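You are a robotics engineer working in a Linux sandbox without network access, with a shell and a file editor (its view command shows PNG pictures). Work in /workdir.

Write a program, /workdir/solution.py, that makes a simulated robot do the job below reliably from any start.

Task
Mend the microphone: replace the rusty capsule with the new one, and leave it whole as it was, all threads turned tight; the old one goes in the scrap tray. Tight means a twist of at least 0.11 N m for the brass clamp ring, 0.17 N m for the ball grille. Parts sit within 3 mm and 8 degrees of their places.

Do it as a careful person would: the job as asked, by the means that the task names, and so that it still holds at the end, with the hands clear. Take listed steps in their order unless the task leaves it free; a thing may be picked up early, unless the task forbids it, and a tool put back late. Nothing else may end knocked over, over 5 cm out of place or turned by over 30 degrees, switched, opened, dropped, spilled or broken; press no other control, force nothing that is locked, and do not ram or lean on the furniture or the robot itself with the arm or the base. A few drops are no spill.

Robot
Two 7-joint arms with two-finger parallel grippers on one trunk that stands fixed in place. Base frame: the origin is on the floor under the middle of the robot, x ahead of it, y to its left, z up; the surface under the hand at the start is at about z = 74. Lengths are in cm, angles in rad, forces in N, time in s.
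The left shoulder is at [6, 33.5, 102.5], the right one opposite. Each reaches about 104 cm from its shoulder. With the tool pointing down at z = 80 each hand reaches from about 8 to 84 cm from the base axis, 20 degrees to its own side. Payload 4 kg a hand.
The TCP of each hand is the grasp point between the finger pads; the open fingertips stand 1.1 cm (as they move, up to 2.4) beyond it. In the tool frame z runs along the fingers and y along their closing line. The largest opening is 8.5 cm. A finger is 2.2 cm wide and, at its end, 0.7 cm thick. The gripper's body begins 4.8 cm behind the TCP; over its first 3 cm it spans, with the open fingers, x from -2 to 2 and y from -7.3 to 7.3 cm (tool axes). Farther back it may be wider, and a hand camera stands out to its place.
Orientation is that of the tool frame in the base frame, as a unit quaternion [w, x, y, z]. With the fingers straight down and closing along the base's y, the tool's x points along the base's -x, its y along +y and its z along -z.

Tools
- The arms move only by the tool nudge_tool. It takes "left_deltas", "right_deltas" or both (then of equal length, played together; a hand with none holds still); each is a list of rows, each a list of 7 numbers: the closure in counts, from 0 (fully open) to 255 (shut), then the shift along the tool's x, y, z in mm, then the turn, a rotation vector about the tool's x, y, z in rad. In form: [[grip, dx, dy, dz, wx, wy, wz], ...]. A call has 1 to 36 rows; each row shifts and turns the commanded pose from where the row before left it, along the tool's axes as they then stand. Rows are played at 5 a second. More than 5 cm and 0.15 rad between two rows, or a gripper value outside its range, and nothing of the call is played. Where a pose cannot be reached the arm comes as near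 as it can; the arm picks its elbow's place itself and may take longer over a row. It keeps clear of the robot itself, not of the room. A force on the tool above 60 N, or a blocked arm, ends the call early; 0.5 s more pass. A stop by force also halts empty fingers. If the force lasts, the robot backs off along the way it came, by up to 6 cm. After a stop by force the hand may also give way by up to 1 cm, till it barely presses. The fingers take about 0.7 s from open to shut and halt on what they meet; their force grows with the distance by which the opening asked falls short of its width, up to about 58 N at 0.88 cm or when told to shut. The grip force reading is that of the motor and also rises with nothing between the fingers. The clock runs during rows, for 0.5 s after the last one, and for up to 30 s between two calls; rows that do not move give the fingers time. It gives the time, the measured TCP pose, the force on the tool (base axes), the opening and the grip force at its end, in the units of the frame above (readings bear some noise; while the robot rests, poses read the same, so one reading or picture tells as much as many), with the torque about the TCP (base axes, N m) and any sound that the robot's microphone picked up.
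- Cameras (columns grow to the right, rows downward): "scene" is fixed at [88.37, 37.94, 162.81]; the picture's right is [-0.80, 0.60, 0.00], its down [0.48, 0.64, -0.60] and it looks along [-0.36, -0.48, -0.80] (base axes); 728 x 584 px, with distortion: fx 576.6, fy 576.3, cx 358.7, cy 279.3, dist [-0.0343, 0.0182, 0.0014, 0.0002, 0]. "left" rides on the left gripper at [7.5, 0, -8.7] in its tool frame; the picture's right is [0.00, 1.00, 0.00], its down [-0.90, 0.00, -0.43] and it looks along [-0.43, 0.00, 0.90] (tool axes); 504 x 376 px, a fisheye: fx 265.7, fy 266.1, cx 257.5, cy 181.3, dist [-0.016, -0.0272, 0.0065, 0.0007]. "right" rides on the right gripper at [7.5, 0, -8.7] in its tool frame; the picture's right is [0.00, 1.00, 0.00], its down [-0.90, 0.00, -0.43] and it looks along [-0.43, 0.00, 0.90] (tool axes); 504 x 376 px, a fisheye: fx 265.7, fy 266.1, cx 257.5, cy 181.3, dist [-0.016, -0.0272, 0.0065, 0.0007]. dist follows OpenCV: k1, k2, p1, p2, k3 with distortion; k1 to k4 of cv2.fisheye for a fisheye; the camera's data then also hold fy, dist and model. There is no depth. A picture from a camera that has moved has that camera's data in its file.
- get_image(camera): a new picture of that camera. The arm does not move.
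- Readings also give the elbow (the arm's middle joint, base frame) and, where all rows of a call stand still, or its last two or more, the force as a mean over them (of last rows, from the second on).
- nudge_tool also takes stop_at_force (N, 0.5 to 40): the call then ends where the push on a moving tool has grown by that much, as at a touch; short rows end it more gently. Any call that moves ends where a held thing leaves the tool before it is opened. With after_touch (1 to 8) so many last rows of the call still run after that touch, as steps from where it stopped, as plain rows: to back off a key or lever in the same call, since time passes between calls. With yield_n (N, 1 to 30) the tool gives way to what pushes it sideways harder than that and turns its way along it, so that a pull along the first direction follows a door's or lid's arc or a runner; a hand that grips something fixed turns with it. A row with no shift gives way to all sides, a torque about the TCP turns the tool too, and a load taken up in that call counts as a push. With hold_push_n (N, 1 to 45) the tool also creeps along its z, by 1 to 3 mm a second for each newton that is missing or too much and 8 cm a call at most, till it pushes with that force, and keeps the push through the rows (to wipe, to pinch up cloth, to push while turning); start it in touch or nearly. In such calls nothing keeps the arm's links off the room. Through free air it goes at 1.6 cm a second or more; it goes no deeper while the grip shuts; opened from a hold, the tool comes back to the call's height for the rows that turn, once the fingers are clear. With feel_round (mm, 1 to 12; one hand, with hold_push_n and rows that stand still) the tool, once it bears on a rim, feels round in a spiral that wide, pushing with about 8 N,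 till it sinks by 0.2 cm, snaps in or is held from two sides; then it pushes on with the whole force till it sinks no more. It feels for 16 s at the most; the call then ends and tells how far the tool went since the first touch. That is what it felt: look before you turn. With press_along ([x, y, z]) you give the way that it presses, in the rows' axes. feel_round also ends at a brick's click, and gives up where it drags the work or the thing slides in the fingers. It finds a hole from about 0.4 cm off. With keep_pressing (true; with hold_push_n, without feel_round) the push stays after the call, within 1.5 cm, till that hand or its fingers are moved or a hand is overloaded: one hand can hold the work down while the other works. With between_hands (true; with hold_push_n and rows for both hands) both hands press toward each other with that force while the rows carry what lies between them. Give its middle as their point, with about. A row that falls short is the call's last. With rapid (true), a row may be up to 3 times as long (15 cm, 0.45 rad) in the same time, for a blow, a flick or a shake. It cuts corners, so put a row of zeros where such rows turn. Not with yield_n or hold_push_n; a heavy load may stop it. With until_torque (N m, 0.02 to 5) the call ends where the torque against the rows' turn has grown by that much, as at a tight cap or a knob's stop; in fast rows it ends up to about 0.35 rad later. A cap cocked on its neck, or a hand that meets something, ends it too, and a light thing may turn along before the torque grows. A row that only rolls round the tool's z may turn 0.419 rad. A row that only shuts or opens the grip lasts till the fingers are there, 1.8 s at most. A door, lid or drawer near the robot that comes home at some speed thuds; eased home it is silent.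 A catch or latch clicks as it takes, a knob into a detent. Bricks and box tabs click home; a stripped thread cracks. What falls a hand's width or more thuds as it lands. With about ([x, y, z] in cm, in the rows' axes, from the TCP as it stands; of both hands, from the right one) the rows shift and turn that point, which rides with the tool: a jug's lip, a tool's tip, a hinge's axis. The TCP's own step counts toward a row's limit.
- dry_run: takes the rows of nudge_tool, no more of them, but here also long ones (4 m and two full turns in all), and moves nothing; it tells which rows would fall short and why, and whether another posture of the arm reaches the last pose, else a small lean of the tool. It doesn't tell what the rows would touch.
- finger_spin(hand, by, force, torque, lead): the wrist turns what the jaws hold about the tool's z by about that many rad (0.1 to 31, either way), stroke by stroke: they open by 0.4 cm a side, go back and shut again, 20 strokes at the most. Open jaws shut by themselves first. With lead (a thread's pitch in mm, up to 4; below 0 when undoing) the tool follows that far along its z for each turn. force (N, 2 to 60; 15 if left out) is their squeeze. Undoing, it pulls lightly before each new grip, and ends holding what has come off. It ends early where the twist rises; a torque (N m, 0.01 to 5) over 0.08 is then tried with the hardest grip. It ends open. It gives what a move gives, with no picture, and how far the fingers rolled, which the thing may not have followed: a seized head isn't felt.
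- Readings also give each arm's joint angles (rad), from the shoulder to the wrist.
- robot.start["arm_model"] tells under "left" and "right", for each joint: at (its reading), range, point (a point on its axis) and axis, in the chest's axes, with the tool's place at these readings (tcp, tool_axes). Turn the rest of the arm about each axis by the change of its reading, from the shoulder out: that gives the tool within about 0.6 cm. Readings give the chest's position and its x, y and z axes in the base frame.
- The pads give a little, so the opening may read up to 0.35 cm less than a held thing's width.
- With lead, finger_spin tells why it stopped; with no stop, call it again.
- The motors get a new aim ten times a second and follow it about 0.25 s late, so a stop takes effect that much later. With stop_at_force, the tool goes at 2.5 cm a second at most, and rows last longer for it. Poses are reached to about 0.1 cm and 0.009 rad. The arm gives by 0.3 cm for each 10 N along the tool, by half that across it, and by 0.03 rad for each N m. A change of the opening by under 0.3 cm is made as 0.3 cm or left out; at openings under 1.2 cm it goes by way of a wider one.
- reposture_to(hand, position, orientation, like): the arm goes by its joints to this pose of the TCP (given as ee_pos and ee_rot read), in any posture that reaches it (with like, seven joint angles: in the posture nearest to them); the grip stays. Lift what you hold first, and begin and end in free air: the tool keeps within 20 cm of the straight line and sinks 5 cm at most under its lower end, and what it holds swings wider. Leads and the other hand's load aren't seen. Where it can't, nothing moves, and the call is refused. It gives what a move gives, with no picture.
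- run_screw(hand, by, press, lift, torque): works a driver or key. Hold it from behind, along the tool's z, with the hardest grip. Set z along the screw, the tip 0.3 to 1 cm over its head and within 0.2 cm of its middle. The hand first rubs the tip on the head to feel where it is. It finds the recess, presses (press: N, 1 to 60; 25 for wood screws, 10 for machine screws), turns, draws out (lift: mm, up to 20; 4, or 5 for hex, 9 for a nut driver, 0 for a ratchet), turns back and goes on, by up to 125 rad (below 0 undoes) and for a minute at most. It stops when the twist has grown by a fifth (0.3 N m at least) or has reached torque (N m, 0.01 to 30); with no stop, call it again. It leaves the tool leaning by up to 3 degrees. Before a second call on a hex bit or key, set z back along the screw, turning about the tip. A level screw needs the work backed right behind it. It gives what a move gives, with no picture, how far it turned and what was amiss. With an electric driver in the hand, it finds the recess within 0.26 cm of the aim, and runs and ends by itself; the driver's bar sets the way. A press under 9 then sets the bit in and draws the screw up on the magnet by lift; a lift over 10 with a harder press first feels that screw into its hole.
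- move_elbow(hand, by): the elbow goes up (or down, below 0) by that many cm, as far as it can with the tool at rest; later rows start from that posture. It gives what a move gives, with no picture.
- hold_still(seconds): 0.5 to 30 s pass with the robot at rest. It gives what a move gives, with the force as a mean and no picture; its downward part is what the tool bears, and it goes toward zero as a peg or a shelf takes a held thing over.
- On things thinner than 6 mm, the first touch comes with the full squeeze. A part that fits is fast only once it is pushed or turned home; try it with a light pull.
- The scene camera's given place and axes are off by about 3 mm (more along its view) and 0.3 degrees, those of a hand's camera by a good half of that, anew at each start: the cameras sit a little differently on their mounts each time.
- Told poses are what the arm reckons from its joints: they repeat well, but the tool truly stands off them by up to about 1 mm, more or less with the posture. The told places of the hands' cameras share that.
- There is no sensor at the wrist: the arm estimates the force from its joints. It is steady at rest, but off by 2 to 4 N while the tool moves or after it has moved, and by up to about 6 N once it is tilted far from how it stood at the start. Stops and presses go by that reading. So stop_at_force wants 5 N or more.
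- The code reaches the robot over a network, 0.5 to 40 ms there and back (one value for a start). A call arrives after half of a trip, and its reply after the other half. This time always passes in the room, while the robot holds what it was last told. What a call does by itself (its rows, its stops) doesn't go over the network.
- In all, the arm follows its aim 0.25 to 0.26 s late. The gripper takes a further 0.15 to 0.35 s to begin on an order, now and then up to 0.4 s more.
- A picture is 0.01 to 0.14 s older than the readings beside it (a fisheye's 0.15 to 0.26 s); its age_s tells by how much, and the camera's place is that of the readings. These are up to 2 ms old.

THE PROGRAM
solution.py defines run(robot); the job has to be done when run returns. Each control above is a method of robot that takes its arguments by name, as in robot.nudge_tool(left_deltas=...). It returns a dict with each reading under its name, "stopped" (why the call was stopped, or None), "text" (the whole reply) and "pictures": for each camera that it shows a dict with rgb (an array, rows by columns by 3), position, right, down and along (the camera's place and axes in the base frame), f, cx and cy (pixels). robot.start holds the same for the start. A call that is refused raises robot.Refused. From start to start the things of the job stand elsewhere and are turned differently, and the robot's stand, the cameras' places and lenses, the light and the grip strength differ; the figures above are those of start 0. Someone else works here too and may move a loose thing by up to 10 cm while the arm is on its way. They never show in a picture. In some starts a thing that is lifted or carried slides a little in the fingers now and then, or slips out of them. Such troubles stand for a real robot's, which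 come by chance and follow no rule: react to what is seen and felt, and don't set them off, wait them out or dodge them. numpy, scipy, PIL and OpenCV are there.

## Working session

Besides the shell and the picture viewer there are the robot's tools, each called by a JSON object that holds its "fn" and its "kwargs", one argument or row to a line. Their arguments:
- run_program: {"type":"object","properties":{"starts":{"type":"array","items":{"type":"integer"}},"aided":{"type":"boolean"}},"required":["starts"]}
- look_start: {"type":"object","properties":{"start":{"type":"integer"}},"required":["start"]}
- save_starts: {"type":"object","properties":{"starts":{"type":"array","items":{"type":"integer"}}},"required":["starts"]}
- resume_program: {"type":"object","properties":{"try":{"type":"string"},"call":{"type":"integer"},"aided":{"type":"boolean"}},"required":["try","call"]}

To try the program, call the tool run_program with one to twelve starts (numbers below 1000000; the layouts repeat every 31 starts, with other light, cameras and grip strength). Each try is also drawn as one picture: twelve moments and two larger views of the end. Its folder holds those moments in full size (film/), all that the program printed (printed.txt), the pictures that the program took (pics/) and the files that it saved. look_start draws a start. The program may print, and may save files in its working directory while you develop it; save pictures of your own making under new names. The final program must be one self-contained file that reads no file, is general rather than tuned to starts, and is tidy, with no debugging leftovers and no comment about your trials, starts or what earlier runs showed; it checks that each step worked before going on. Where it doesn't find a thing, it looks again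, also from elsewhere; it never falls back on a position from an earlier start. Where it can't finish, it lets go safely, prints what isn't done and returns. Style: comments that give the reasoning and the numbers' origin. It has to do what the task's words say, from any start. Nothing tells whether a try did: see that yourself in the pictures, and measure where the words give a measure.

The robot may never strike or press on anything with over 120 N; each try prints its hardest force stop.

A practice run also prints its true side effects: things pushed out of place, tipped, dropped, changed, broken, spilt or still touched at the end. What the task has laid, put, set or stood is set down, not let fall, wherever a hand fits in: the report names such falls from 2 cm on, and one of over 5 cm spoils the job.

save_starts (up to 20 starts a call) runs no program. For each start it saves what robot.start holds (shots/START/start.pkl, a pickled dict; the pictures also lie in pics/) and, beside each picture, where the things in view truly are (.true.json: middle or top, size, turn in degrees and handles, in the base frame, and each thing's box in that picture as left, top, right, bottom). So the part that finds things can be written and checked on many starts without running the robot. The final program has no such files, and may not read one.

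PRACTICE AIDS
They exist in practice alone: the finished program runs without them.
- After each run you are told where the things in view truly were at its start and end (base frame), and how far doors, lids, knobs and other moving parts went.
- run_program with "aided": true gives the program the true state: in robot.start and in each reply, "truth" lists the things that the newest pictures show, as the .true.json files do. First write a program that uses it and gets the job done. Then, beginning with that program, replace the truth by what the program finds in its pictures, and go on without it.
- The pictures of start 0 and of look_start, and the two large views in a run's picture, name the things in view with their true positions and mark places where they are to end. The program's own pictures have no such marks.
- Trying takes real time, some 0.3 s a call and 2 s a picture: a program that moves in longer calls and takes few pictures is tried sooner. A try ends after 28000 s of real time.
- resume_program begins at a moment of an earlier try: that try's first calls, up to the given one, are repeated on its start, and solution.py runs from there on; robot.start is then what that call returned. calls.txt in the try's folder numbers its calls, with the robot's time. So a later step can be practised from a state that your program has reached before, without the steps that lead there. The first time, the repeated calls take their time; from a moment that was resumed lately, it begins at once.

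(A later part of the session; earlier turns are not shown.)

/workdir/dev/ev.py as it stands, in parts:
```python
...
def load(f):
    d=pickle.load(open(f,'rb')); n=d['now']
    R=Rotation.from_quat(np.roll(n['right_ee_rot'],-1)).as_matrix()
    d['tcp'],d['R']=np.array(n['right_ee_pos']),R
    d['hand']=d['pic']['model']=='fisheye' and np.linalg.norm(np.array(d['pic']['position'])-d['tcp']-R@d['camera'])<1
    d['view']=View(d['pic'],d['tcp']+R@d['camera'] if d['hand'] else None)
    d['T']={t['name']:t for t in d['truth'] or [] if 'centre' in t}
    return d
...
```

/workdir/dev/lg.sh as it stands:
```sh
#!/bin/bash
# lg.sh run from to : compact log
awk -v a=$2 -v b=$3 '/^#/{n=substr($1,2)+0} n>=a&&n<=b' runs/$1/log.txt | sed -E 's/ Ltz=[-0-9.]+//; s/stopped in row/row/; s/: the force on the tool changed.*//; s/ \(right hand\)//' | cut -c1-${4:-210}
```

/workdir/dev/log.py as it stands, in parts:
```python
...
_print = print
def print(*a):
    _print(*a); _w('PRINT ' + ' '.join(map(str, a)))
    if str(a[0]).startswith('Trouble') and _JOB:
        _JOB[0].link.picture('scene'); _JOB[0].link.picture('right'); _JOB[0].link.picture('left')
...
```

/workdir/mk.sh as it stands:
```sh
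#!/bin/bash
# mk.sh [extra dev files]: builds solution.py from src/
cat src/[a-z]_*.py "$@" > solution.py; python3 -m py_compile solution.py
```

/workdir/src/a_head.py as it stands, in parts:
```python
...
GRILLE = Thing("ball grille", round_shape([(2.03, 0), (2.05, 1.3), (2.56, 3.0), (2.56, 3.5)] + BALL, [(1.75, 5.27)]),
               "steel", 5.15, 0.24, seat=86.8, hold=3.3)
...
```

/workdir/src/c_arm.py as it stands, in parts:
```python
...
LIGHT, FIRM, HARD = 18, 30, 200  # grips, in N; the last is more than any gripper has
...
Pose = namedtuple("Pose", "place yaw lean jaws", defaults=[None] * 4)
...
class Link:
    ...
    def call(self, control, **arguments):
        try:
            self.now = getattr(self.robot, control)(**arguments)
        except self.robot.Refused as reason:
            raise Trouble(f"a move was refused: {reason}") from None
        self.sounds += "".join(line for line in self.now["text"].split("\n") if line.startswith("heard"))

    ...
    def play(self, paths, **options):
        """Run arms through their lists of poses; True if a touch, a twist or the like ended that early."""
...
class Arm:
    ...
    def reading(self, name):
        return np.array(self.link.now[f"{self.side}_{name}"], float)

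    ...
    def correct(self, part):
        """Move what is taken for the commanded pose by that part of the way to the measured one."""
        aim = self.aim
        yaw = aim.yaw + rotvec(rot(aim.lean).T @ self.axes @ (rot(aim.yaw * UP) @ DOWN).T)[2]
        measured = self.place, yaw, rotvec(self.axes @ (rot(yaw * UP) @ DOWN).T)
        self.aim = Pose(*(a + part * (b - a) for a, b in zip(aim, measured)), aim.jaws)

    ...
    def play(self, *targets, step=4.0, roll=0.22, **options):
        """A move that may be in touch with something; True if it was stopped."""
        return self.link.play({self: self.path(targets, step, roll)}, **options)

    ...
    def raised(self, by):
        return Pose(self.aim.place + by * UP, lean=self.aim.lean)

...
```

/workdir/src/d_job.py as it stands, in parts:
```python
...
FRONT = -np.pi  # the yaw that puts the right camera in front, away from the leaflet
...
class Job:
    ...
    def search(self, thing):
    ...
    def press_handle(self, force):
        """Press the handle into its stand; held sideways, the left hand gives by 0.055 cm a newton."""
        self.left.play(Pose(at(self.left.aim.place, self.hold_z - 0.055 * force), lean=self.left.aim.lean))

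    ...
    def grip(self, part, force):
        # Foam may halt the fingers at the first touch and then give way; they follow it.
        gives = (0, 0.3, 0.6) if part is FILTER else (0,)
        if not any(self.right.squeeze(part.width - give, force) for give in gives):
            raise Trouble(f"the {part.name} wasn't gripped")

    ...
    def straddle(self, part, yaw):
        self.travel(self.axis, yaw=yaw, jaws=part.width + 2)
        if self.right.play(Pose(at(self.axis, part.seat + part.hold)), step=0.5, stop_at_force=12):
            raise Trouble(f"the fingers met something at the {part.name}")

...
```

```bash
cd /workdir && dev/lg.sh 031_start214 67 125 215
```

```text
#67 t=162.6 (6) remove:ring/park/set_down:ring R p=[58.03,-32.21,76.36] j7=-0.01 f=[1.7,-2.5,1.6] tz=-0.04 w=4.8 ff=0.0 Lz=83.31 Lfz=-4.8
#68 t=165.9 (16) scrap/take_off:capsule/unplug:capsule/straddle:capsule/travel R p=[63.89,-4.04,95.45] j7=-0.46 f=[-0.5,-2.5,1.3] tz=-0.01 w=3.99 ff=0.1 Lz=83.31 Lfz=-3.9
#69 t=168.2 (11) scrap/take_off:capsule/unplug:capsule/straddle:capsule R p=[63.93,-4.02,91.34] j7=-0.46 f=[1.0,-0.8,2.3] tz=0.03 w=3.99 ff=0.0 Lz=83.31 Lfz=-4.0
#70 t=169.4 (6) scrap/take_off:capsule/unplug:capsule/grip:capsule R p=[63.9,-4.01,91.42] j7=-0.46 f=[1.1,-0.2,2.9] tz=0.01 w=1.95 ff=36.5 Lz=83.31 Lfz=-3.9
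#71 t=170.3 (5) scrap/take_off:capsule/unplug:capsule R p=[63.9,-4.01,91.43] j7=-0.46 f=[1.8,0.0,-1.7] tz=-0.03 w=1.95 ff=36.8 L p=[64.14,-4.02,83.31] j7=2.48 f=[1.8,2.0,-0.9] tz=-0.38 w=3.15 ff=36.5
#72 t=171.2 (5) scrap/take_off:capsule/unplug:capsule R p=[63.9,-4.01,91.43] j7=-0.46 f=[2.0,0.2,-7.6] tz=-0.02 w=1.95 ff=36.7 L p=[64.14,-4.03,83.31] j7=2.48 f=[0.4,2.8,3.3] tz=-0.35 w=3.15 ff=37.0
#73 t=172.1 (5) scrap/take_off:capsule/unplug:capsule R p=[63.94,-4.07,91.53] j7=-0.46 f=[2.2,-0.6,-10.3] tz=-0.06 w=1.95 ff=37.1 L p=[64.18,-4.09,83.41] j7=2.49 f=[-0.7,4.2,7.6] tz=-0.35 w=3.15 ff=36.9 TRUTH O[64.1
#74 t=173.1 (5) scrap/take_off:capsule/unplug:capsule R p=[63.94,-4.08,91.53] j7=-0.46 f=[2.7,-0.4,-13.7] tz=-0.07 w=1.95 ff=37.1 L p=[64.19,-4.1,83.42] j7=2.49 f=[-2.6,5.6,11.7] tz=-0.31 w=3.15 ff=37.1 TRUTH O[64.2
#75 t=174.0 (5) scrap/take_off:capsule/unplug:capsule R p=[63.96,-4.12,91.43] j7=-0.46 f=[3.2,-0.3,-14.4] tz=-0.04 w=1.95 ff=36.6 L p=[64.19,-4.15,83.31] j7=2.49 f=[-2.9,5.3,13.2] tz=-0.2 w=3.15 ff=37.0 TRUTH O[64.1
#76 t=174.9 (5) scrap/take_off:capsule/unplug:capsule R p=[63.94,-4.12,91.43] j7=-0.46 f=[4.1,0.3,-14.8] tz=-0.08 w=1.95 ff=36.8 L p=[64.17,-4.15,83.31] j7=2.49 f=[-4.2,6.3,17.3] tz=-0.19 w=3.15 ff=36.7 TRUTH H[64.1
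#77 t=175.8 (5) scrap/take_off:capsule/unplug:capsule R p=[63.94,-4.12,91.43] j7=-0.46 f=[4.8,0.6,-14.9] tz=-0.05 w=1.95 ff=36.3 L p=[64.17,-4.15,83.31] j7=2.49 f=[-4.9,6.8,20.0] tz=-0.2 w=3.15 ff=37.0
#78 t=176.8 (5) scrap/take_off:capsule/unplug:capsule R p=[63.93,-4.12,91.44] j7=-0.46 f=[6.0,1.0,-14.9] tz=-0.06 w=1.95 ff=37.1 L p=[64.17,-4.16,83.31] j7=2.49 f=[-5.8,7.5,22.6] tz=-0.17 w=3.15 ff=37.3 TRUTH H[64.1
#79 t=177.7 (5) scrap/take_off:capsule/unplug:capsule R p=[63.94,-4.13,91.44] j7=-0.46 f=[5.9,0.8,-15.3] tz=-0.05 w=1.95 ff=36.8 L p=[64.17,-4.17,83.31] j7=2.50 f=[-6.7,8.2,26.3] tz=-0.19 w=3.15 ff=37.2 TRUTH O[64.1
#80 t=178.6 (6) scrap/take_off:capsule/unplug:capsule R p=[63.93,-4.13,91.44] j7=-0.46 f=[6.0,0.9,-16.0] tz=-0.05 w=1.95 ff=36.6 L p=[64.16,-4.18,83.31] j7=2.50 f=[-6.8,8.4,28.7] tz=-0.26 w=3.15 ff=36.5 TRUTH O[64.1
PRINT Trouble: the rusty capsule doesn't come out.
#81 PIC scene  
#82 PIC right  
#83 PIC left  
#84 t=182.3 (13) recover R p=[64.01,-4.15,91.41] j7=-0.46 f=[0.8,-2.4,-0.5] tz=-0.05 w=3.99 ff=0.1 Lz=83.28 Lfz=26.6 TRUTH O[64.2,-4.1,89.3]y90t0 H[64.2,-4.1,82.0]y90t0
#85 t=183.1 (4) recover/press_handle L p=[64.21,-4.1,83.28] j7=2.48 f=[3.2,0.3,-7.0] tz=-0.18 w=3.15 ff=36.7 TRUTH O[64.2,-4.1,89.3]y90t1 H[64.2,-4.0,82.0]y90t1
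#86 t=184.9 (7) recover/travel R p=[63.96,-4.01,95.39] j7=-0.46 f=[0.2,-2.2,0.2] tz=0.06 w=3.99 ff=0.1 Lz=83.35 Lfz=-7.6 TRUTH O[64.2,-4.1,89.4]y90t1 H[64.2,-4.0,82.1]y90t1
#87 t=185.7 (3) scrap/take_off:capsule/unplug:capsule/straddle:capsule/travel R p=[63.91,-4.08,95.49] j7=-0.46 f=[-0.9,-2.0,-0.7] tz=0.11 w=3.99 ff=0.1 Lz=83.36 Lfz=-7.5
#88 t=188.0 (10) scrap/take_off:capsule/unplug:capsule/straddle:capsule R p=[63.92,-4.09,91.28] j7=-0.46 f=[0.6,-2.2,1.7] tz=0.09 w=3.99 ff=0.1 Lz=83.36 Lfz=-7.1
#89 t=189.3 (6) scrap/take_off:capsule/unplug:capsule/grip:capsule R p=[63.93,-4.07,91.29] j7=-0.46 f=[0.9,-1.8,2.1] tz=0.04 w=1.95 ff=36.1 Lz=83.35 Lfz=-6.3
#90 t=190.2 (5) scrap/take_off:capsule/unplug:capsule R p=[63.93,-4.1,91.29] j7=-0.46 f=[1.7,-1.9,-4.0] tz=0.05 w=1.95 ff=36.7 L p=[64.19,-4.12,83.35] j7=2.48 f=[2.0,1.8,-1.5] tz=-0.3 w=3.15 ff=37.4 TRUTH H[64.2,-4.
#91 t=191.2 (4) scrap/take_off:capsule/unplug:capsule R p=[63.95,-4.09,91.38] j7=-0.46 f=[2.2,-2.0,-9.1] tz=0.0 w=1.95 ff=37.2 L p=[64.21,-4.13,83.47] j7=2.48 f=[0.2,1.4,2.7] tz=-0.21 w=3.15 ff=37.1 TRUTH O[64.2,-4.
#92 t=192.1 (5) scrap/take_off:capsule/unplug:capsule R p=[63.94,-4.09,91.48] j7=-0.46 f=[2.3,-1.2,-13.1] tz=0.01 w=1.95 ff=37.2 L p=[64.2,-4.13,83.52] j7=2.48 f=[-0.2,1.1,7.0] tz=-0.15 w=3.15 ff=36.5 TRUTH O[64.2,-
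#93 t=193.0 (4) scrap/take_off:capsule/unplug:capsule R p=[63.94,-4.1,91.49] j7=-0.46 f=[2.3,-0.6,-15.7] tz=-0.01 w=1.95 ff=36.7 L p=[64.21,-4.12,83.51] j7=2.48 f=[-0.8,1.8,9.7] tz=-0.16 w=3.15 ff=36.4 TRUTH O[64.2,
#94 t=193.9 (4) scrap/take_off:capsule/unplug:capsule R p=[63.9,-4.1,91.23] j7=-0.46 f=[3.8,-1.9,-14.9] tz=0.01 w=1.95 ff=36.8 L p=[64.17,-4.12,83.28] j7=2.49 f=[-2.4,4.7,10.9] tz=0.14 w=3.15 ff=36.5 TRUTH O[64.2,-4
#95 t=194.9 (3) scrap/take_off:capsule/unplug:capsule R p=[63.89,-4.12,91.24] j7=-0.46 f=[4.9,-1.6,-15.5] tz=-0.02 w=1.95 ff=37.3 L p=[64.16,-4.13,83.28] j7=2.49 f=[-5.5,6.6,14.1] tz=0.15 w=3.15 ff=36.8 TRUTH H[64.1
#96 t=195.8 (3) scrap/take_off:capsule/unplug:capsule R p=[63.9,-4.12,91.24] j7=-0.46 f=[5.2,-0.7,-16.0] tz=-0.02 w=1.95 ff=37.1 L p=[64.17,-4.13,83.28] j7=2.49 f=[-5.8,7.5,17.4] tz=0.11 w=3.15 ff=37.1 TRUTH O[64.2,
#97 t=196.7 (4) scrap/take_off:capsule/unplug:capsule R p=[63.91,-4.12,91.24] j7=-0.46 f=[4.6,-1.0,-15.9] tz=-0.01 w=1.95 ff=36.9 L p=[64.18,-4.14,83.28] j7=2.49 f=[-6.6,8.5,21.0] tz=0.11 w=3.15 ff=36.6
#98 t=197.7 (4) scrap/take_off:capsule/unplug:capsule R p=[63.9,-4.12,91.24] j7=-0.46 f=[5.5,-0.4,-15.5] tz=0.02 w=1.95 ff=36.8 L p=[64.17,-4.14,83.28] j7=2.49 f=[-7.8,8.2,24.0] tz=0.16 w=3.15 ff=36.8 TRUTH O[64.1,-
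#99 t=198.6 (4) scrap/take_off:capsule/unplug:capsule R p=[63.89,-4.12,91.25] j7=-0.46 f=[6.2,-0.2,-16.2] tz=0.0 w=1.95 ff=37.0 L p=[64.16,-4.15,83.28] j7=2.50 f=[-9.1,8.9,27.8] tz=0.16 w=3.15 ff=36.8
PRINT Trouble: the rusty capsule doesn't come out.
#100 PIC scene  
#101 PIC right  
#102 PIC left  
#103 t=202.5 (10) recover R p=[64.0,-4.18,91.22] j7=-0.46 f=[0.7,-1.4,0.3] tz=-0.02 w=3.99 ff=0.1 Lz=83.24 Lfz=26.1 TRUTH O[64.2,-4.2,89.3]y91t1 H[64.2,-4.1,82.0]y90t1
#104 t=203.2 (3) recover/press_handle L p=[64.19,-4.08,83.24] j7=2.49 f=[3.4,1.3,-7.1] tz=-0.04 w=3.15 ff=36.8 TRUTH O[64.2,-4.1,89.3]y91t1 H[64.2,-4.0,82.0]y90t1
#105 t=205.1 (6) recover/travel R p=[63.88,-4.06,95.28] j7=-0.46 f=[0.7,-1.6,0.3] tz=-0.02 w=3.99 ff=0.0 Lz=83.49 Lfz=-7.6 TRUTH O[64.2,-4.1,89.6]y91t1 H[64.1,-4.1,82.3]y90t1
#106 t=205.8 (3) scrap/take_off:capsule/unplug:capsule/straddle:capsule/travel R p=[63.85,-4.06,95.42] j7=-0.46 f=[-0.1,-1.7,-1.3] tz=-0.04 w=3.99 ff=0.1 Lz=83.49 Lfz=-7.4
#107 t=208.9 (11) scrap/take_off:capsule/unplug:capsule/straddle:capsule R p=[63.93,-4.07,91.31] j7=-0.46 f=[0.6,-2.3,1.9] tz=0.02 w=3.99 ff=0.2 Lz=83.49 Lfz=-7.5
#108 t=210.2 (5) scrap/take_off:capsule/unplug:capsule/grip:capsule R p=[63.95,-4.07,91.35] j7=-0.46 f=[0.9,-2.3,2.9] tz=0.02 w=1.95 ff=37.2 Lz=83.49 Lfz=-7.4 TRUTH O[64.2,-4.1,89.6]y91t0 H[64.1,-4.1,82.3]y90t0
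#109 t=211.1 (4) scrap/take_off:capsule/unplug:capsule R p=[63.96,-4.09,91.32] j7=-0.46 f=[1.9,-1.9,-2.5] tz=-0.01 w=1.95 ff=37.2 L p=[64.16,-4.16,83.47] j7=2.48 f=[0.9,2.4,-1.7] tz=-0.07 w=3.15 ff=36.4 TRUTH O[64.2
#110 t=212.1 (3) scrap/take_off:capsule/unplug:capsule R p=[63.97,-4.09,91.45] j7=-0.46 f=[2.5,-2.3,-8.7] tz=0.01 w=1.95 ff=36.7 L p=[64.15,-4.13,83.6] j7=2.48 f=[0.0,3.2,3.6] tz=-0.13 w=3.15 ff=37.0 TRUTH O[64.2,-4
#111 t=213.0 (3) scrap/take_off:capsule/unplug:capsule R p=[63.97,-4.06,91.49] j7=-0.46 f=[3.7,-2.7,-12.1] tz=0.02 w=1.95 ff=36.6 L p=[64.15,-4.13,83.64] j7=2.48 f=[-1.4,4.5,7.6] tz=-0.11 w=3.15 ff=37.0
#112 t=213.9 (4) scrap/take_off:capsule/unplug:capsule R p=[63.98,-4.09,91.47] j7=-0.46 f=[4.2,-1.8,-15.5] tz=-0.02 w=1.95 ff=36.9 L p=[64.16,-4.14,83.62] j7=2.48 f=[-2.5,5.2,10.4] tz=-0.06 w=3.15 ff=36.8
#113 t=214.8 (4) scrap/take_off:capsule/unplug:capsule R p=[63.97,-4.09,91.37] j7=-0.46 f=[5.1,-1.0,-15.0] tz=0.03 w=1.95 ff=36.4 L p=[64.17,-4.16,83.49] j7=2.49 f=[-3.4,5.6,13.2] tz=-0.02 w=3.15 ff=36.8 TRUTH O[64.
#114 t=216.6 (8) scrap/take_off:capsule/unplug:capsule R p=[63.86,-4.14,92.42] j7=-0.46 f=[1.2,-0.2,0.5] tz=0.05 w=1.95 ff=36.6 L p=[64.2,-4.16,83.15] j7=2.49 f=[0.3,4.8,11.4] tz=-0.07 w=3.15 ff=37.4 {heard: pop} TR
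#115 t=217.4 (3) scrap/take_off:capsule/unplug:capsule/press_handle L p=[64.16,-4.14,83.41] j7=2.48 f=[2.1,1.5,-6.5] tz=-0.06 w=3.15 ff=36.5 TRUTH H[64.1,-4.1,82.3]y90t1
#116 t=220.3 (12) scrap/take_off:capsule R p=[63.97,-4.01,96.71] j7=-0.46 f=[1.1,-1.9,0.7] tz=-0.1 w=1.95 ff=36.9 Lz=83.55 Lfz=-6.3 TRUTH O[64.2,-4.0,94.9]y91t1 H[64.1,-4.1,82.4]y90t1
#117 t=221.1 (3) scrap/release/press_handle L p=[64.15,-4.16,83.55] j7=2.48 f=[1.8,1.8,-6.3] tz=-0.11 w=3.15 ff=36.8 TRUTH O[64.1,-4.1,94.9]y91t1
#118 t=222.4 (4) scrap/release L p=[64.17,-4.18,83.56] j7=2.48 f=[1.4,1.4,-3.4] tz=-0.05 w=8.49 ff=0.1 TRUTH H[64.1,-4.1,82.0]y90t0
#119 t=227.4 (15) scrap/release L p=[44.99,41.93,115.25] j7=1.77 f=[0.6,-0.6,0.2] tz=0.0 w=8.49 ff=0.0 TRUTH O[64.1,-4.0,94.9]y91t1 H[64.1,-4.0,82.0]y90t0
#120 t=229.0 (5) scrap/find_tray/search/travel R p=[63.52,13.1,96.72] j7=-0.67 f=[-0.5,-2.6,-0.7] tz=-0.01 w=1.95 ff=37.0 Lz=115.24 Lfz=0.5 TRUTH O[64.0,13.3,95.0]y91t13
#121 PIC right scrap/find_tray/search 
     find scrap tray [68.5  12.65 74.  ] q=0.95
#122 t=230.9 (4) scrap/find_tray/travel R p=[65.53,12.59,87.94] j7=-0.64 f=[0.6,-2.6,0.1] tz=0.09 w=1.95 ff=36.5 Lz=115.24 Lfz=0.5 TRUTH O[66.0,12.8,86.2]y91t10
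#123 PIC right scrap/find_tray 
     find scrap tray [68.37 12.68 74.  ] q=0.95
#124 t=232.5 (4) scrap/set_down:capsule R p=[67.75,12.19,80.95] j7=-0.62 f=[-1.3,-1.3,-0.1] tz=0.05 w=1.95 ff=36.8 Lz=115.23 Lfz=0.3 TRUTH O[68.3,12.4,79.2]y91t12
#125 t=235.3 (8) scrap/set_down:capsule R p=[67.83,12.28,77.98] j7=-0.62 f=[0.6,0.3,1.5] tz=0.12 w=1.95 ff=36.7 Lz=115.24 Lfz=-0.3 STOP row 11
```

```bash
cd /workdir && dev/lg.sh 031_start215 163 200 250
```

```text
#163 t=328.9 (11) mount:filter/fetch:filter R p=[66.15,-26.24,76.99] j7=-0.04 f=[-3.3,0.9,0.6] tz=-0.01 w=5.24 ff=0.0 Lz=83.4 Lfz=-1.7
#164 t=330.5 (8) mount:filter/fetch:filter R p=[66.15,-26.25,77.15] j7=-0.04 f=[-3.4,0.2,2.6] tz=0.01 w=2.72 ff=2.4 Lz=83.4 Lfz=-1.7
#165 t=333.2 (13) mount:filter/fetch:filter R p=[66.22,-26.27,77.03] j7=1.30 f=[-1.7,0.1,-0.1] tz=0.01 w=4.35 ff=0.1 Lz=83.4 Lfz=-2.5
#166 t=334.5 (7) mount:filter/fetch:filter/grip:filter R p=[66.17,-26.23,77.05] j7=1.29 f=[-1.9,0.0,0.3] tz=-0.02 w=2.75 ff=2.3 Lz=83.4 Lfz=-2.6 TRUTH F[66.1,-26.2,75.4]y89t0
#167 t=335.4 (6) mount:filter/fetch:filter R p=[66.21,-26.25,80.01] j7=1.30 f=[-1.8,1.9,-1.4] tz=-0.01 w=2.75 ff=2.2 Lz=83.4 Lfz=-1.8 TRUTH F[66.2,-26.2,78.3]y89t0
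#168 t=338.4 (18) mount:filter/lower_on:filter/travel R p=[64.06,-3.98,96.08] j7=1.02 f=[-2.4,-0.9,0.0] tz=0.03 w=2.75 ff=2.8 Lz=83.4 Lfz=-3.0 TRUTH F[64.0,-3.9,94.4]y89t0
#169 PIC right mount:filter/lower_on:filter F[64.0,-4.0,94.4]y89t0
     fit lower_on [64.06 -3.98 92.98] -> [64.27 -4.   92.98] q=0.37
#170 t=339.4 (5) mount:filter/lower_on:filter R p=[64.17,-4.13,94.82] j7=1.02 f=[-2.7,1.3,1.0] tz=-0.02 w=2.75 ff=2.0 Lz=83.4 Lfz=-3.0 TRUTH F[64.1,-4.1,93.1]y89t0
#171 t=341.2 (9) mount:filter/lower_on:filter R p=[64.08,-4.08,93.77] j7=1.01 f=[-1.8,0.1,-0.9] tz=-0.04 w=3.12 ff=16.3 Lz=83.4 Lfz=-3.0 STOP row 6
#172 t=342.4 (6) mount:filter/lower_on:filter R p=[64.15,-4.0,93.82] j7=1.01 f=[-2.1,-0.5,-1.0] tz=-0.03 w=3.15 ff=24.2 Lz=83.39 Lfz=-3.0 STOP row 3
#173 t=360.5 (168) mount:filter/lower_on:filter/feel_round R p=[63.86,-3.97,91.92] j7=0.99 f=[4.0,-0.3,9.0] tz=0.02 w=3.15 ff=23.7 Lz=83.41 Lfz=-4.7 {the right tool went since the first touch: [-0.26, 0.05, -0.08]} TRUTH F[63.8,-3.9,90.4]y89t1 N[63.9
#174 t=362.6 (16) mount:filter R p=[63.96,-4.02,91.89] j7=0.99 f=[-2.7,2.1,0.3] tz=-0.06 w=5.11 ff=0.0 Lz=83.4 Lfz=-4.5 TRUTH F[64.0,-3.9,90.4]y90t0 N[64.0,-3.9,89.3]y61t0 R[64.0,-3.9,88.3]y-150t0 H[64.0,-3.9,82.0]y90t0
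#175 t=363.7 (6) mount:filter/travel R p=[63.65,-3.76,94.8] j7=1.02 f=[-3.6,0.8,-0.9] tz=-0.01 w=5.11 ff=0.1 Lz=83.4 Lfz=-3.1
PRINT Trouble: the right arm fell short.
#176 PIC scene  
#177 PIC right  
#178 PIC left  
#179 t=365.8 (6) recover R p=[63.66,-3.76,94.77] j7=1.02 f=[-3.8,0.9,-1.2] tz=-0.03 w=7.12 ff=0.0 Lz=83.4 Lfz=-3.2
#180 t=366.5 (4) recover/press_handle L p=[63.98,-3.79,83.4] j7=2.46 f=[-0.4,0.1,-3.3] tz=0.16 w=3.19 ff=46.6
#181 t=367.6 (6) recover/travel R p=[63.65,-3.8,95.42] j7=1.01 f=[-3.7,0.8,-1.0] tz=-0.03 w=7.12 ff=0.1 Lz=83.4 Lfz=-3.3 TRUTH F[64.0,-4.0,90.4]y90t0
#182 t=368.3 (4) mount:filter/remove:filter/take_off:filter/press_handle L p=[64.0,-3.78,83.39] j7=2.46 f=[-2.1,1.7,4.8] tz=0.14 w=3.19 ff=45.3 TRUTH F[64.0,-3.9,90.4]y89t0 R[64.0,-3.9,88.3]y-151t0
#183 t=370.7 (12) mount:filter/remove:filter/take_off:filter/straddle:filter/travel R p=[64.08,-4.0,95.45] j7=-0.46 f=[-2.3,0.1,-0.9] tz=0.09 w=5.11 ff=0.1 Lz=83.39 Lfz=4.9
#184 t=372.6 (9) mount:filter/remove:filter/take_off:filter/straddle:filter R p=[64.03,-3.99,92.06] j7=-0.46 f=[-2.1,-0.1,0.3] tz=-0.02 w=5.11 ff=0.0 Lz=83.39 Lfz=4.9 TRUTH F[64.0,-3.9,90.4]y90t0
#185 t=374.4 (11) mount:filter/remove:filter/take_off:filter/grip:filter R p=[64.03,-4.01,92.09] j7=-0.46 f=[-3.6,0.8,0.3] tz=-0.01 w=3.15 ff=23.8 Lz=83.39 Lfz=4.9 TRUTH F[64.1,-4.0,90.4]y89t1 R[64.1,-4.0,88.3]y-151t0 H[64.1,-4.0,82.0]y90t0
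#186 t=375.6 (10) mount:filter/remove:filter/take_off:filter R p=[64.06,-4.04,92.24] j7=-0.46 f=[-3.4,0.3,-4.2] tz=-0.06 w=3.15 ff=24.0 Lz=83.52 Lfz=-2.8 STOP row 4
PRINT Trouble: the pop filter is still fast.
#187 PIC scene  
#188 PIC right  R[64.1,-4.0,88.4]y-151t0
#189 PIC left  
#190 t=377.7 (6) recover R p=[64.13,-3.99,92.2] j7=-0.46 f=[-2.7,0.1,-1.3] tz=-0.06 w=5.11 ff=0.1 Lz=83.49 Lfz=-6.5 TRUTH F[64.0,-4.0,90.5]y89t0 R[64.0,-4.0,88.4]y-151t0 H[64.0,-4.0,82.1]y90t0
#191 t=378.4 (4) recover/press_handle L p=[64.03,-3.84,83.4] j7=2.46 f=[0.3,1.9,-6.1] tz=-0.05 w=3.19 ff=45.7 TRUTH F[64.0,-4.0,90.4]y89t0 R[64.0,-4.0,88.3]y-151t0 H[64.1,-4.0,82.0]y90t0
#192 t=379.5 (6) recover/travel R p=[64.13,-4.03,95.52] j7=-0.46 f=[-3.9,0.4,-0.8] tz=0.04 w=5.11 ff=0.0 Lz=83.4 Lfz=-5.0 TRUTH H[64.0,-4.0,82.0]y90t0
#193 t=380.2 (4) mount:filter/remove:filter/take_off:filter/press_handle L p=[64.04,-3.83,83.4] j7=2.46 f=[-0.9,3.7,2.4] tz=-0.13 w=3.19 ff=46.1 TRUTH F[64.1,-4.0,90.4]y89t0 R[64.1,-4.0,88.3]y-151t0 H[64.1,-4.0,82.0]y89t0
#194 t=380.9 (4) mount:filter/remove:filter/take_off:filter/straddle:filter/travel R p=[64.07,-4.03,95.45] j7=-0.45 f=[-4.3,0.3,-0.8] tz=-0.04 w=5.11 ff=0.1 Lz=83.4 Lfz=2.6
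#195 t=382.9 (13) mount:filter/remove:filter/take_off:filter/straddle:filter R p=[64.08,-4.04,92.08] j7=-0.45 f=[-3.9,1.0,2.3] tz=-0.02 w=5.11 ff=0.1 Lz=83.4 Lfz=2.6
#196 t=384.6 (11) mount:filter/remove:filter/take_off:filter/grip:filter R p=[64.08,-4.0,92.14] j7=-0.45 f=[-4.4,-0.1,2.2] tz=0.02 w=3.15 ff=22.3 Lz=83.4 Lfz=2.5 TRUTH F[64.1,-3.9,90.4]y89t1 H[64.1,-4.0,82.0]y90t0
#197 t=386.7 (14) mount:filter/remove:filter/take_off:filter R p=[64.08,-4.03,96.15] j7=-0.45 f=[-1.1,0.0,-0.7] tz=-0.04 w=3.15 ff=21.9 Lz=83.4 Lfz=2.6 TRUTH F[64.1,-4.0,94.4]y89t1 H[64.1,-4.0,82.0]y89t0
#198 t=388.4 (13) mount:filter/remove:filter/park/travel R p=[61.09,-22.06,96.15] j7=-0.19 f=[-2.2,1.3,0.2] tz=-0.14 w=3.15 ff=22.2 Lz=83.4 Lfz=2.6 TRUTH F[61.1,-22.0,94.4]y89t1
#199 PIC right mount:filter/remove:filter/park F[61.2,-22.0,94.4]y89t1 N[64.1,-4.0,89.3]y61t0
#200 t=389.8 (8) mount:filter/remove:filter/park R p=[66.24,-25.71,96.1] j7=-0.11 f=[-1.9,0.5,-1.1] tz=-0.01 w=3.15 ff=22.1 Lz=83.4 Lfz=2.2 TRUTH F[66.3,-25.7,94.4]y89t1
```

```bash
cd /workdir && cat > dev/pull.py <<'EOF'
import re,glob,sys
for d in sorted(sum((glob.glob('runs/'+p) for p in sys.argv[1:]),[])):
    try: L=open(d+'/log.txt').read().split('\n')
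    except: continue
    def R(l):
        m=re.search(r' R p=\[(.*?)\] j7=\S+ f=\[(.*?)\] tz=\S+ w=(\S+) ff=(\S+)',l); return [float(x) for x in m[1].split(',')],[float(x) for x in m[2].split(',')],float(m[4])
    for key,start in (('unplug:capsule R','unplug:capsule/grip'),('push_home R','plug_in/lower_on')):
        out=[]; rest=None
        for l in L:
            if start in l and ' R p' in l: p0,rest,ff=R(l)
            elif key in l and rest:
                p,f,ff=R(l); out.append(f"{f[2]-rest[2]:.0f}"+(f"({p[2]-p0[2]:.1f})" if abs(p[2]-p0[2])>.25 else '')+('*' if 'heard' in l else ''))
        if out: print(d[5:],key[:6],f"{p0[0]:.0f},{p0[1]:.0f} ff={ff:.0f}",' '.join(out))
EOF
python3 dev/pull.py '027*' '028*' '031*' | sort -k2,2 -s
```

```text
027_start117 push_h 69,-9 ff=0 3 6 10 13 17 21 25 28 29(-0.3)* 0
027_start118 push_h 59,6 ff=0 4 7 11 15 19 22 26 30 31* -2
027_start120 push_h 59,-9 ff=0 4 9 13 17 22 23* -2
027_start131 push_h 59,-9 ff=0 3 9 13 17 20* -1
027_start134 push_h 59,-4 ff=0 4 8 12 15 17* -2
027_start137 push_h 64,-14 ff=0 4 8 14 17 22 25* 0
027_start140 push_h 59,-4 ff=0 4 8 12 16 20 22* -1
027_start18 push_h 59,6 ff=0 3 7 11 15 19 23 27 28 31* -2
028_start141 push_h 59,-4 ff=0 4 8 11 15 20 24 28 30* -2
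028_start142 push_h 59,6 ff=0 4 7 10 14 18 21* -1
028_start143 push_h 69,-9 ff=0 4 5 9 12 16 20 23 24* -3
028_start144 push_h 69,-14 ff=0 3 7 11 15 17* -1
028_start145 push_h 64,6 ff=0 3 5 8 12 15 18 22 25* -3
028_start146 push_h 64,1 ff=0 3 7 11 14 17* -2
028_start147 push_h 64,-14 ff=0 3 7 11 15 19 23 27 28* -3
028_start148 push_h 69,-9 ff=0 3 6 10 13 17 21 24* -1
028_start150 push_h 59,1 ff=0 4 8 12 16 20 24 28 30 32* -2
028_start153 push_h 64,-4 ff=0 3 8 11 15 19 23 24* 0
028_start154 push_h 59,-9 ff=0 4 9 13 17* 0
031_start207 push_h 64,6 ff=0 3 6 10 13 16 20* -0
031_start209 push_h 64,-14 ff=0 4 8 12 16 20 24 26 30* 0
031_start212 push_h 59,1 ff=0 4 8 12 16 20 23 26 29(-0.3)* 0
031_start213 push_h 59,-9 ff=0 4 8 13 17 21 25 27 30(-0.3)* -1
031_start214 push_h 64,-4 ff=0 5 9 13 17 21 25 26* -1
031_start215 push_h 64,-4 ff=0 4 8 11 15 19 23 26 26(-0.3)* -2
031_start216 push_h 59,-9 ff=0 4 9 13 17 18* -2
031_start217 push_h 59,-4 ff=0 4 8 12 16 20 24 27 31 33(-0.3)* -2
031_start218 push_h 64,1 ff=0 3 7 11 14 17 21 23* -2
031_start219 push_h 64,1 ff=0 3 6 10 13 17 20 23 28 28(-0.3)* -2
031_start220 push_h 59,-9 ff=0 4 8 12 17* -3
031_start221 push_h 59,-4 ff=0 4 8 12 16 20 24 22* -2
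027_start117 unplug 69,-9 ff=40 -5 -12 -14 -1(0.8)*
027_start118 unplug 59,6 ff=48 -6 2(1.2)*
027_start120 unplug 59,-9 ff=34 -5 -1(0.5)*
027_start131 unplug 59,-9 ff=32 -5 -11 -15 -0(0.7)*
027_start134 unplug 59,-4 ff=27 -6 -12 -3(0.5)*
027_start137 unplug 64,-14 ff=48 -6 -12 -15 -1(1.1)*
027_start140 unplug 59,-4 ff=46 -5 -12 0(0.7)*
027_start18 unplug 59,6 ff=44 -4 -11 1(0.7)*
028_start141 unplug 59,-4 ff=42 -5 -12 -1(0.7)*
028_start142 unplug 59,6 ff=49 -4 -11 -1(0.9)*
028_start143 unplug 69,-9 ff=36 -4 -10 -1(0.7)*
028_start144 unplug 69,-14 ff=39 -4 -9 -0(0.6)*
028_start145 unplug 64,6 ff=38 -4 -11 -2(0.5)*
028_start146 unplug 64,1 ff=28 -4 0(0.4)*
028_start147 unplug 64,-14 ff=49 -5 -12 -1(0.7)*
028_start148 unplug 69,-9 ff=42 -4 -0(0.4)*
028_start150 unplug 59,1 ff=46 -4 -12 -0(0.6)*
028_start152 unplug 64,-4 ff=54 -4 -11 -13 -1(1.1)*
028_start153 unplug 64,-4 ff=43 -4 -11 0(1.4)*
028_start154 unplug 59,-9 ff=31 -5 -10 -1(0.6)*
031_start207 unplug 64,6 ff=51 -5 -9 -3*
031_start209 unplug 64,-14 ff=55 -5 -11 1(0.7)*
031_start212 unplug 59,1 ff=52 -4 -2(0.5)*
031_start213 unplug 59,-9 ff=48 -5 0(0.5)*
031_start214 unplug 64,-4 ff=37 -5 -10 -13 -17 -17 -18 -18 -18 -18 -19 -6 -11 -15 -18 -17 -18 -18 -18 -18 -18 -5 -12 -15 -18 -18 -2(1.1)*
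031_start215 unplug 64,-4 ff=46 -4 0(0.5)*
031_start216 unplug 59,-9 ff=47 -5 -11 1(0.6)*
031_start217 unplug 59,-4 ff=52 -5 -11 -0(0.4)*
031_start218 unplug 64,1 ff=41 -4 -11 0(0.7)*
031_start219 unplug 64,1 ff=54 -4 -1(0.6)*
031_start220 unplug 59,-9 ff=30 -5 -10 -1(0.6)*
031_start221 unplug 59,-4 ff=41 -5 -12 -1(0.9)*
```

```bash
cd /workdir && cat > dev/pulltest.py <<'EOF'

# ---- dev experiment: how hard can the right arm pull?
def _pull(job, label, force=HARD, steps=(0.25,) * 4 + (0.5,) * 3, z=None):
    arm, left = job.right, job.left
    job.grip(GRILLE, force)
    home, rest, lrest, j0 = arm.aim.place, arm.force, left.force, arm.reading('joint angles')
    out = []
    for s in steps:
        stopped = arm.play(arm.raised(s))
        out.append(f"{arm.force[2] - rest[2]:.0f}({arm.place[2] - home[2]:.2f})" + ('S' if stopped else ''))
    _print(label, f"ff={arm.reading('finger_force'):.0f}", ' '.join(out), 'df', (arm.force - rest).round(0), 'dj', (arm.reading('joint angles') - j0).round(3), 'j', j0.round(2))
    arm.play(Pose(home), Pose(jaws=GRILLE.width + 1.5))
def _unscrew(job, part):
    arm, left = job.right, job.left
    job.straddle(part, FRONT)
    job.press_handle(32)
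    _print('axis', job.axis.round(0), 'left', left.force)
    _pull(job, 'hard')
    _pull(job, 'one row', steps=(2.0,))
    job.grip(GRILLE, HARD); home, rest = arm.aim.place, arm.force
    arm.play(Pose(), Pose(), Pose(), Pose(), Pose(), Pose(), Pose(), Pose(), hold_push_n=28, press_along=[0, 0, -1])
    _print('hold_push', (arm.force - rest).round(0), (arm.place - home).round(2), job.link.now['stopped'], [l for l in job.link.now['text'].split('\n') if not l.startswith(('left', 'right', 'chest', 'clock'))])
    arm.play(Pose(jaws=GRILLE.width + 1.5)); arm.play(Pose(home + (0, 0, 0.01))); arm.correct(1.0); arm.play(Pose(home))
    for by in (-8,):
        job.link.call('move_elbow', hand='right', by=by); _print('elbow', arm.reading('elbow'))
        _pull(job, f'elbow {by}')
    job.press_handle(0)
    raise SystemExit
Job.unscrew = _unscrew
EOF
./mk.sh dev/log.py dev/pulltest.py; python3 - <<'EOF'
import pickle
s=pickle.load(open('/workdir/shots/0/start.pkl','rb'))
print(s['arm_model']['right'])
EOF
```

```text
{'at': [0.30735, 0.04555, -0.2508, 1.4289, 0.01187, 1.66888, 2.58553], 'range': [[-3.05433, 3.05433], [-2.19911, 2.19911], [-3.05433, 3.05433], [0.03491, 2.53073], [-3.05433, 3.05433], [-2.04204, 2.04204], [-3.05433, 3.05433]], 'point': [[6.0, -33.0, -12.84], [6.16, -33.51, 0.0], [7.27, -33.83, 21.02], [7.84, -33.0, 42.04], [25.11, -21.49, 44.08], [34.05, -15.91, 45.12], [34.05, -15.9, 28.37]], 'axis': [[0.0, 0.0, 1.0], [-0.3026, 0.9531, 0.0], [-0.0434, -0.0138, -0.999], [-0.5295, 0.8482, 0.0113], [-0.8448, -0.5261, -0.0977], [-0.5285, 0.8489, -0.0005], [0.0, 0.0005, 1.0]], 'slides': [False, False, False, False, False, False, False], 'tcp': [34.05, -15.91, 14.17], 'tool_axes': [[-1.0, -0.0007, 0.0], [-0.0007, 1.0, -0.0005], [0.0, -0.0005, -1.0]]}
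```

{"fn": "run_program", "kwargs": {
  "starts": [207,214,201,205],
  "aided": true
}}

```text
start 207: the program ran to its end; ended at 67 s after 52 calls; force stops 0; side effects: mr handle is still touched; picture: runs/032_start207/film.png
truly, at the start (base frame, cm): new capsule middle [62.3, -10.7, 76.7], turned 70.0 degrees; ball grille middle [64.0, 6.0, 89.7], turned 90.0 degrees; scrap tray top [64.4, 29.5, 74.4], turned 77.0 degrees; microphone leaflet middle [40.6, 9.0, 87.3], turned 81.0 degrees
truly, at the end (base frame, cm): new capsule middle [62.3, -10.7, 76.7], turned 70.0 degrees; ball grille middle [63.8, 5.8, 89.7], turned 90.0 degrees; microphone handle middle [63.9, 5.8, 82.0], turned 90.0 degrees; service stand middle [64.0, 5.9, 76.8], turned 90.0 degrees; capsule block middle [62.3, -10.7, 74.9], turned 70.0 degrees; microphone leaflet middle [40.6, 9.0, 87.3], turned 81.0 degrees; scrap tray middle [64.4, 29.5, 75.2], turned 77.0 degrees
axis [64.  6.] left [-3.1  0.4 24.3]
hard ff=51 -2(0.09) -9(0.09) -11(0.09) -12(0.09) -12(0.09) -12(0.10) -11(0.10) df [  4.   2. -11.] dj [-0.014  0.059 -0.003 -0.134 -0.007  0.094 -0.01 ] j [ 0.61  1.17  0.18  0.32 -0.16  1.66 -0.56]
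one row ff=51 -13(0.11) df [  3.   1. -13.] dj [-0.009  0.035 -0.004 -0.077 -0.003  0.058 -0.006] j [ 0.62  1.16  0.17  0.36 -0.16  1.63 -0.55]
hold_push [-1.  2. -4.] [-0.31 -0.41  0.39] stopped in row 8 (right hand): the arm was blocked; the commanded pose is now the measured one ['stops so far: 1', 'stopped in row 8 (right hand): the arm was blocked; the commanded pose is now the measured one']
elbow [ 36.    -5.1  111.98]
elbow -8 ff=50 -3(0.06) -6(0.15) -8(0.25) -10(0.39) -11(0.51) -12(0.54) -12(0.54) df [  3.   1. -12.] dj [-0.042 -0.016 -0.026 -0.099  0.002  0.01  -0.058] j [ 0.78  1.32  1.79  0.39 -1.68  1.88 -0.38]
real 313 s, cpu 2 s

start 214: the program ran to its end; ended at 63 s after 52 calls; force stops 0; side effects: mr handle is still touched; picture: runs/032_start214/film.png
truly, at the start (base frame, cm): new capsule middle [60.9, -21.5, 76.7], turned 72.0 degrees; ball grille middle [64.0, -4.0, 89.7], turned 90.0 degrees; scrap tray top [68.6, 12.6, 74.4], turned 72.0 degrees; microphone leaflet middle [43.9, -2.9, 87.3], turned 94.0 degrees; microphone handle middle [64.0, -4.0, 82.0], turned 90.0 degrees; capsule block middle [60.9, -21.5, 74.9], turned 72.0 degrees; scrap tray middle [68.6, 12.6, 75.2], turned 72.0 degrees; service stand middle [64.0, -4.0, 76.8], turned 90.0 degrees
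truly, at the end (base frame, cm): new capsule middle [60.9, -21.5, 76.7], turned 72.0 degrees; ball grille middle [64.2, -4.0, 89.7], turned 90.0 degrees; scrap tray top [68.6, 12.6, 74.4], turned 72.0 degrees; microphone handle middle [64.2, -4.0, 82.0], turned 90.0 degrees; service stand middle [64.1, -4.0, 76.8], turned 90.0 degrees; scrap tray middle [68.6, 12.6, 75.2], turned 72.0 degrees; microphone leaflet middle [43.9, -2.9, 87.3], turned 94.0 degrees; capsule block middle [60.9, -21.5, 74.9], turned 72.0 degrees
axis [64. -4.] left [-9.6  7.6 20. ]
hard ff=36 -4(-0.04) -11(-0.04) -14(-0.04) -14(-0.04) -15(-0.03) -15(-0.02) -16(-0.02) df [  9.   4. -16.] dj [-0.005  0.019 -0.001 -0.042 -0.003  0.044  0.   ] j [ 0.49  0.94  0.09  0.83 -0.07  1.38 -0.43]
one row ff=36 -17(0.06) df [  4.   2. -17.] dj [-0.004  0.011 -0.001 -0.023 -0.002  0.026  0.002] j [ 0.49  0.94  0.09  0.84 -0.07  1.37 -0.44]
hold_push [  7.   5. -18.] [-0.14 -0.1   0.03] None []
elbow [ 32.61  -5.09 119.42]
elbow -8 ff=36 -3(0.05) -5(0.06) -9(0.06) -12(0.06) -19(0.07) -20(0.08) -19(0.11) df [  4.   3. -19.] dj [-0.011  0.014  0.019 -0.035 -0.016  0.038 -0.014] j [ 0.84  1.14  1.27  0.87 -1.05  1.63 -0.02]
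real 316 s, cpu 2 s

start 201: the program ran to its end; ended at 60 s after 48 calls; force stops 0; side effects: mr handle is still touched; picture: runs/032_start201/film.png
truly, at the start (base frame, cm): new capsule middle [63.3, -26.0, 76.7], turned 67.0 degrees; ball grille middle [59.0, -14.0, 89.7], turned 90.0 degrees; scrap tray top [62.3, 6.5, 74.4], turned 89.0 degrees; microphone handle middle [59.0, -14.0, 82.0], turned 90.0 degrees; microphone leaflet middle [37.5, -7.7, 87.3], turned 95.0 degrees; scrap tray middle [62.3, 6.5, 75.2], turned 89.0 degrees; service stand middle [59.0, -14.0, 76.8], turned 90.0 degrees; capsule block middle [63.3, -26.0, 74.9], turned 67.0 degrees
truly, at the end (base frame, cm): new capsule middle [63.3, -26.0, 76.7], turned 67.0 degrees; ball grille middle [59.1, -13.9, 89.7], turned 91.0 degrees; scrap tray top [62.3, 6.5, 74.4], turned 89.0 degrees; microphone handle middle [59.1, -14.0, 82.0], turned 91.0 degrees; service stand middle [59.1, -14.1, 76.8], turned 90.0 degrees; capsule block middle [63.3, -26.0, 74.9], turned 67.0 degrees; microphone leaflet middle [37.5, -7.7, 87.3], turned 95.0 degrees; scrap tray middle [62.3, 6.5, 75.2], turned 89.0 degrees
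axis [ 59. -14.] left [-7.4  3.2 21.7]
hard ff=50 -4(0.19) -12(0.19) -16(0.21) -21(0.21) -29(0.22) -29(0.24) -29(0.26) df [  6.   1. -29.] dj [-0.001  0.011  0.    -0.024  0.003  0.039 -0.005] j [ 0.47  0.72  0.24  1.29 -0.17  1.16 -0.22]
one row ff=50 -28(0.22) df [  5.   0. -28.] dj [-0.003  0.004 -0.002 -0.01   0.002  0.025 -0.001] j [ 0.48  0.72  0.26  1.29 -0.18  1.15 -0.21]
hold_push [  7.   1. -28.] [-0.25 -0.2   0.26] None []
elbow [ 28.8   -7.   126.48]
elbow -8 ff=50 -6(0.02) -11(0.02) -19(0.03) -22(0.03) -28(0.25) -31(0.67) -31(2.03) df [  1.  -2. -31.] dj [-0.004 -0.022  0.005 -0.042  0.033  0.044 -0.03 ] j [ 0.87  0.95  1.16  1.31 -0.86  1.42  0.25]
real 293 s, cpu 2 s

start 205: the program ran to its end; ended at 64 s after 52 calls; force stops 0; side effects: mr handle is still touched; picture: runs/032_start205/film.png
truly, at the start (base frame, cm): new capsule middle [66.4, -29.1, 76.7], turned 71.0 degrees; ball grille middle [69.0, -9.0, 89.7], turned 90.0 degrees; scrap tray top [67.2, 12.5, 74.4], turned 110.0 degrees; microphone leaflet middle [46.2, -10.0, 87.3], turned 82.0 degrees; capsule block middle [66.4, -29.1, 74.9], turned 71.0 degrees; microphone handle middle [69.0, -9.0, 82.0], turned 90.0 degrees
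truly, at the end (base frame, cm): new capsule middle [66.4, -29.1, 76.7], turned 71.0 degrees; ball grille middle [69.1, -9.1, 89.7], turned 90.0 degrees; microphone handle middle [69.1, -9.0, 82.0], turned 90.0 degrees; service stand middle [69.1, -9.0, 76.8], turned 90.0 degrees; capsule block middle [66.4, -29.1, 74.9], turned 71.0 degrees; microphone leaflet middle [46.2, -10.0, 87.3], turned 82.0 degrees; scrap tray middle [67.2, 12.5, 75.2], turned 110.0 degrees
axis [69. -9.] left [-12.    4.6  18.8]
hard ff=47 -4(0.06) -10(0.06) -13(0.05) -13(0.06) -14(0.06) -14(0.07) -14(0.07) df [  8.   3. -14.] dj [-0.007  0.025 -0.003 -0.055 -0.002  0.049 -0.002] j [ 0.4   1.03  0.15  0.65 -0.13  1.47 -0.31]
one row ff=47 -14(-0.04) df [  5.   2. -14.] dj [-0.005  0.014 -0.002 -0.033 -0.004  0.035 -0.002] j [ 0.4   1.03  0.14  0.64 -0.13  1.48 -0.31]
hold_push [ 2.  1. -0.] [-0.16  0.03 -0.02] stopped in row 8 (right hand): the arm was blocked; the commanded pose is now the measured one ['stops so far: 1', 'stopped in row 8 (right hand): the arm was blocked; the commanded pose is now the measured one']
elbow [ 39.5  -19.41 124.1 ]
elbow -8 ff=47 -4(0.07) -7(0.24) -10(0.43) -11(0.59) -14(0.84) -15(0.88) -15(0.91) df [  5.   1. -15.] dj [-0.005  0.    -0.002 -0.028 -0.002  0.035 -0.001] j [ 0.4   1.03  0.15  0.64 -0.14  1.48 -0.31]
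real 298 s, cpu 2 s
```

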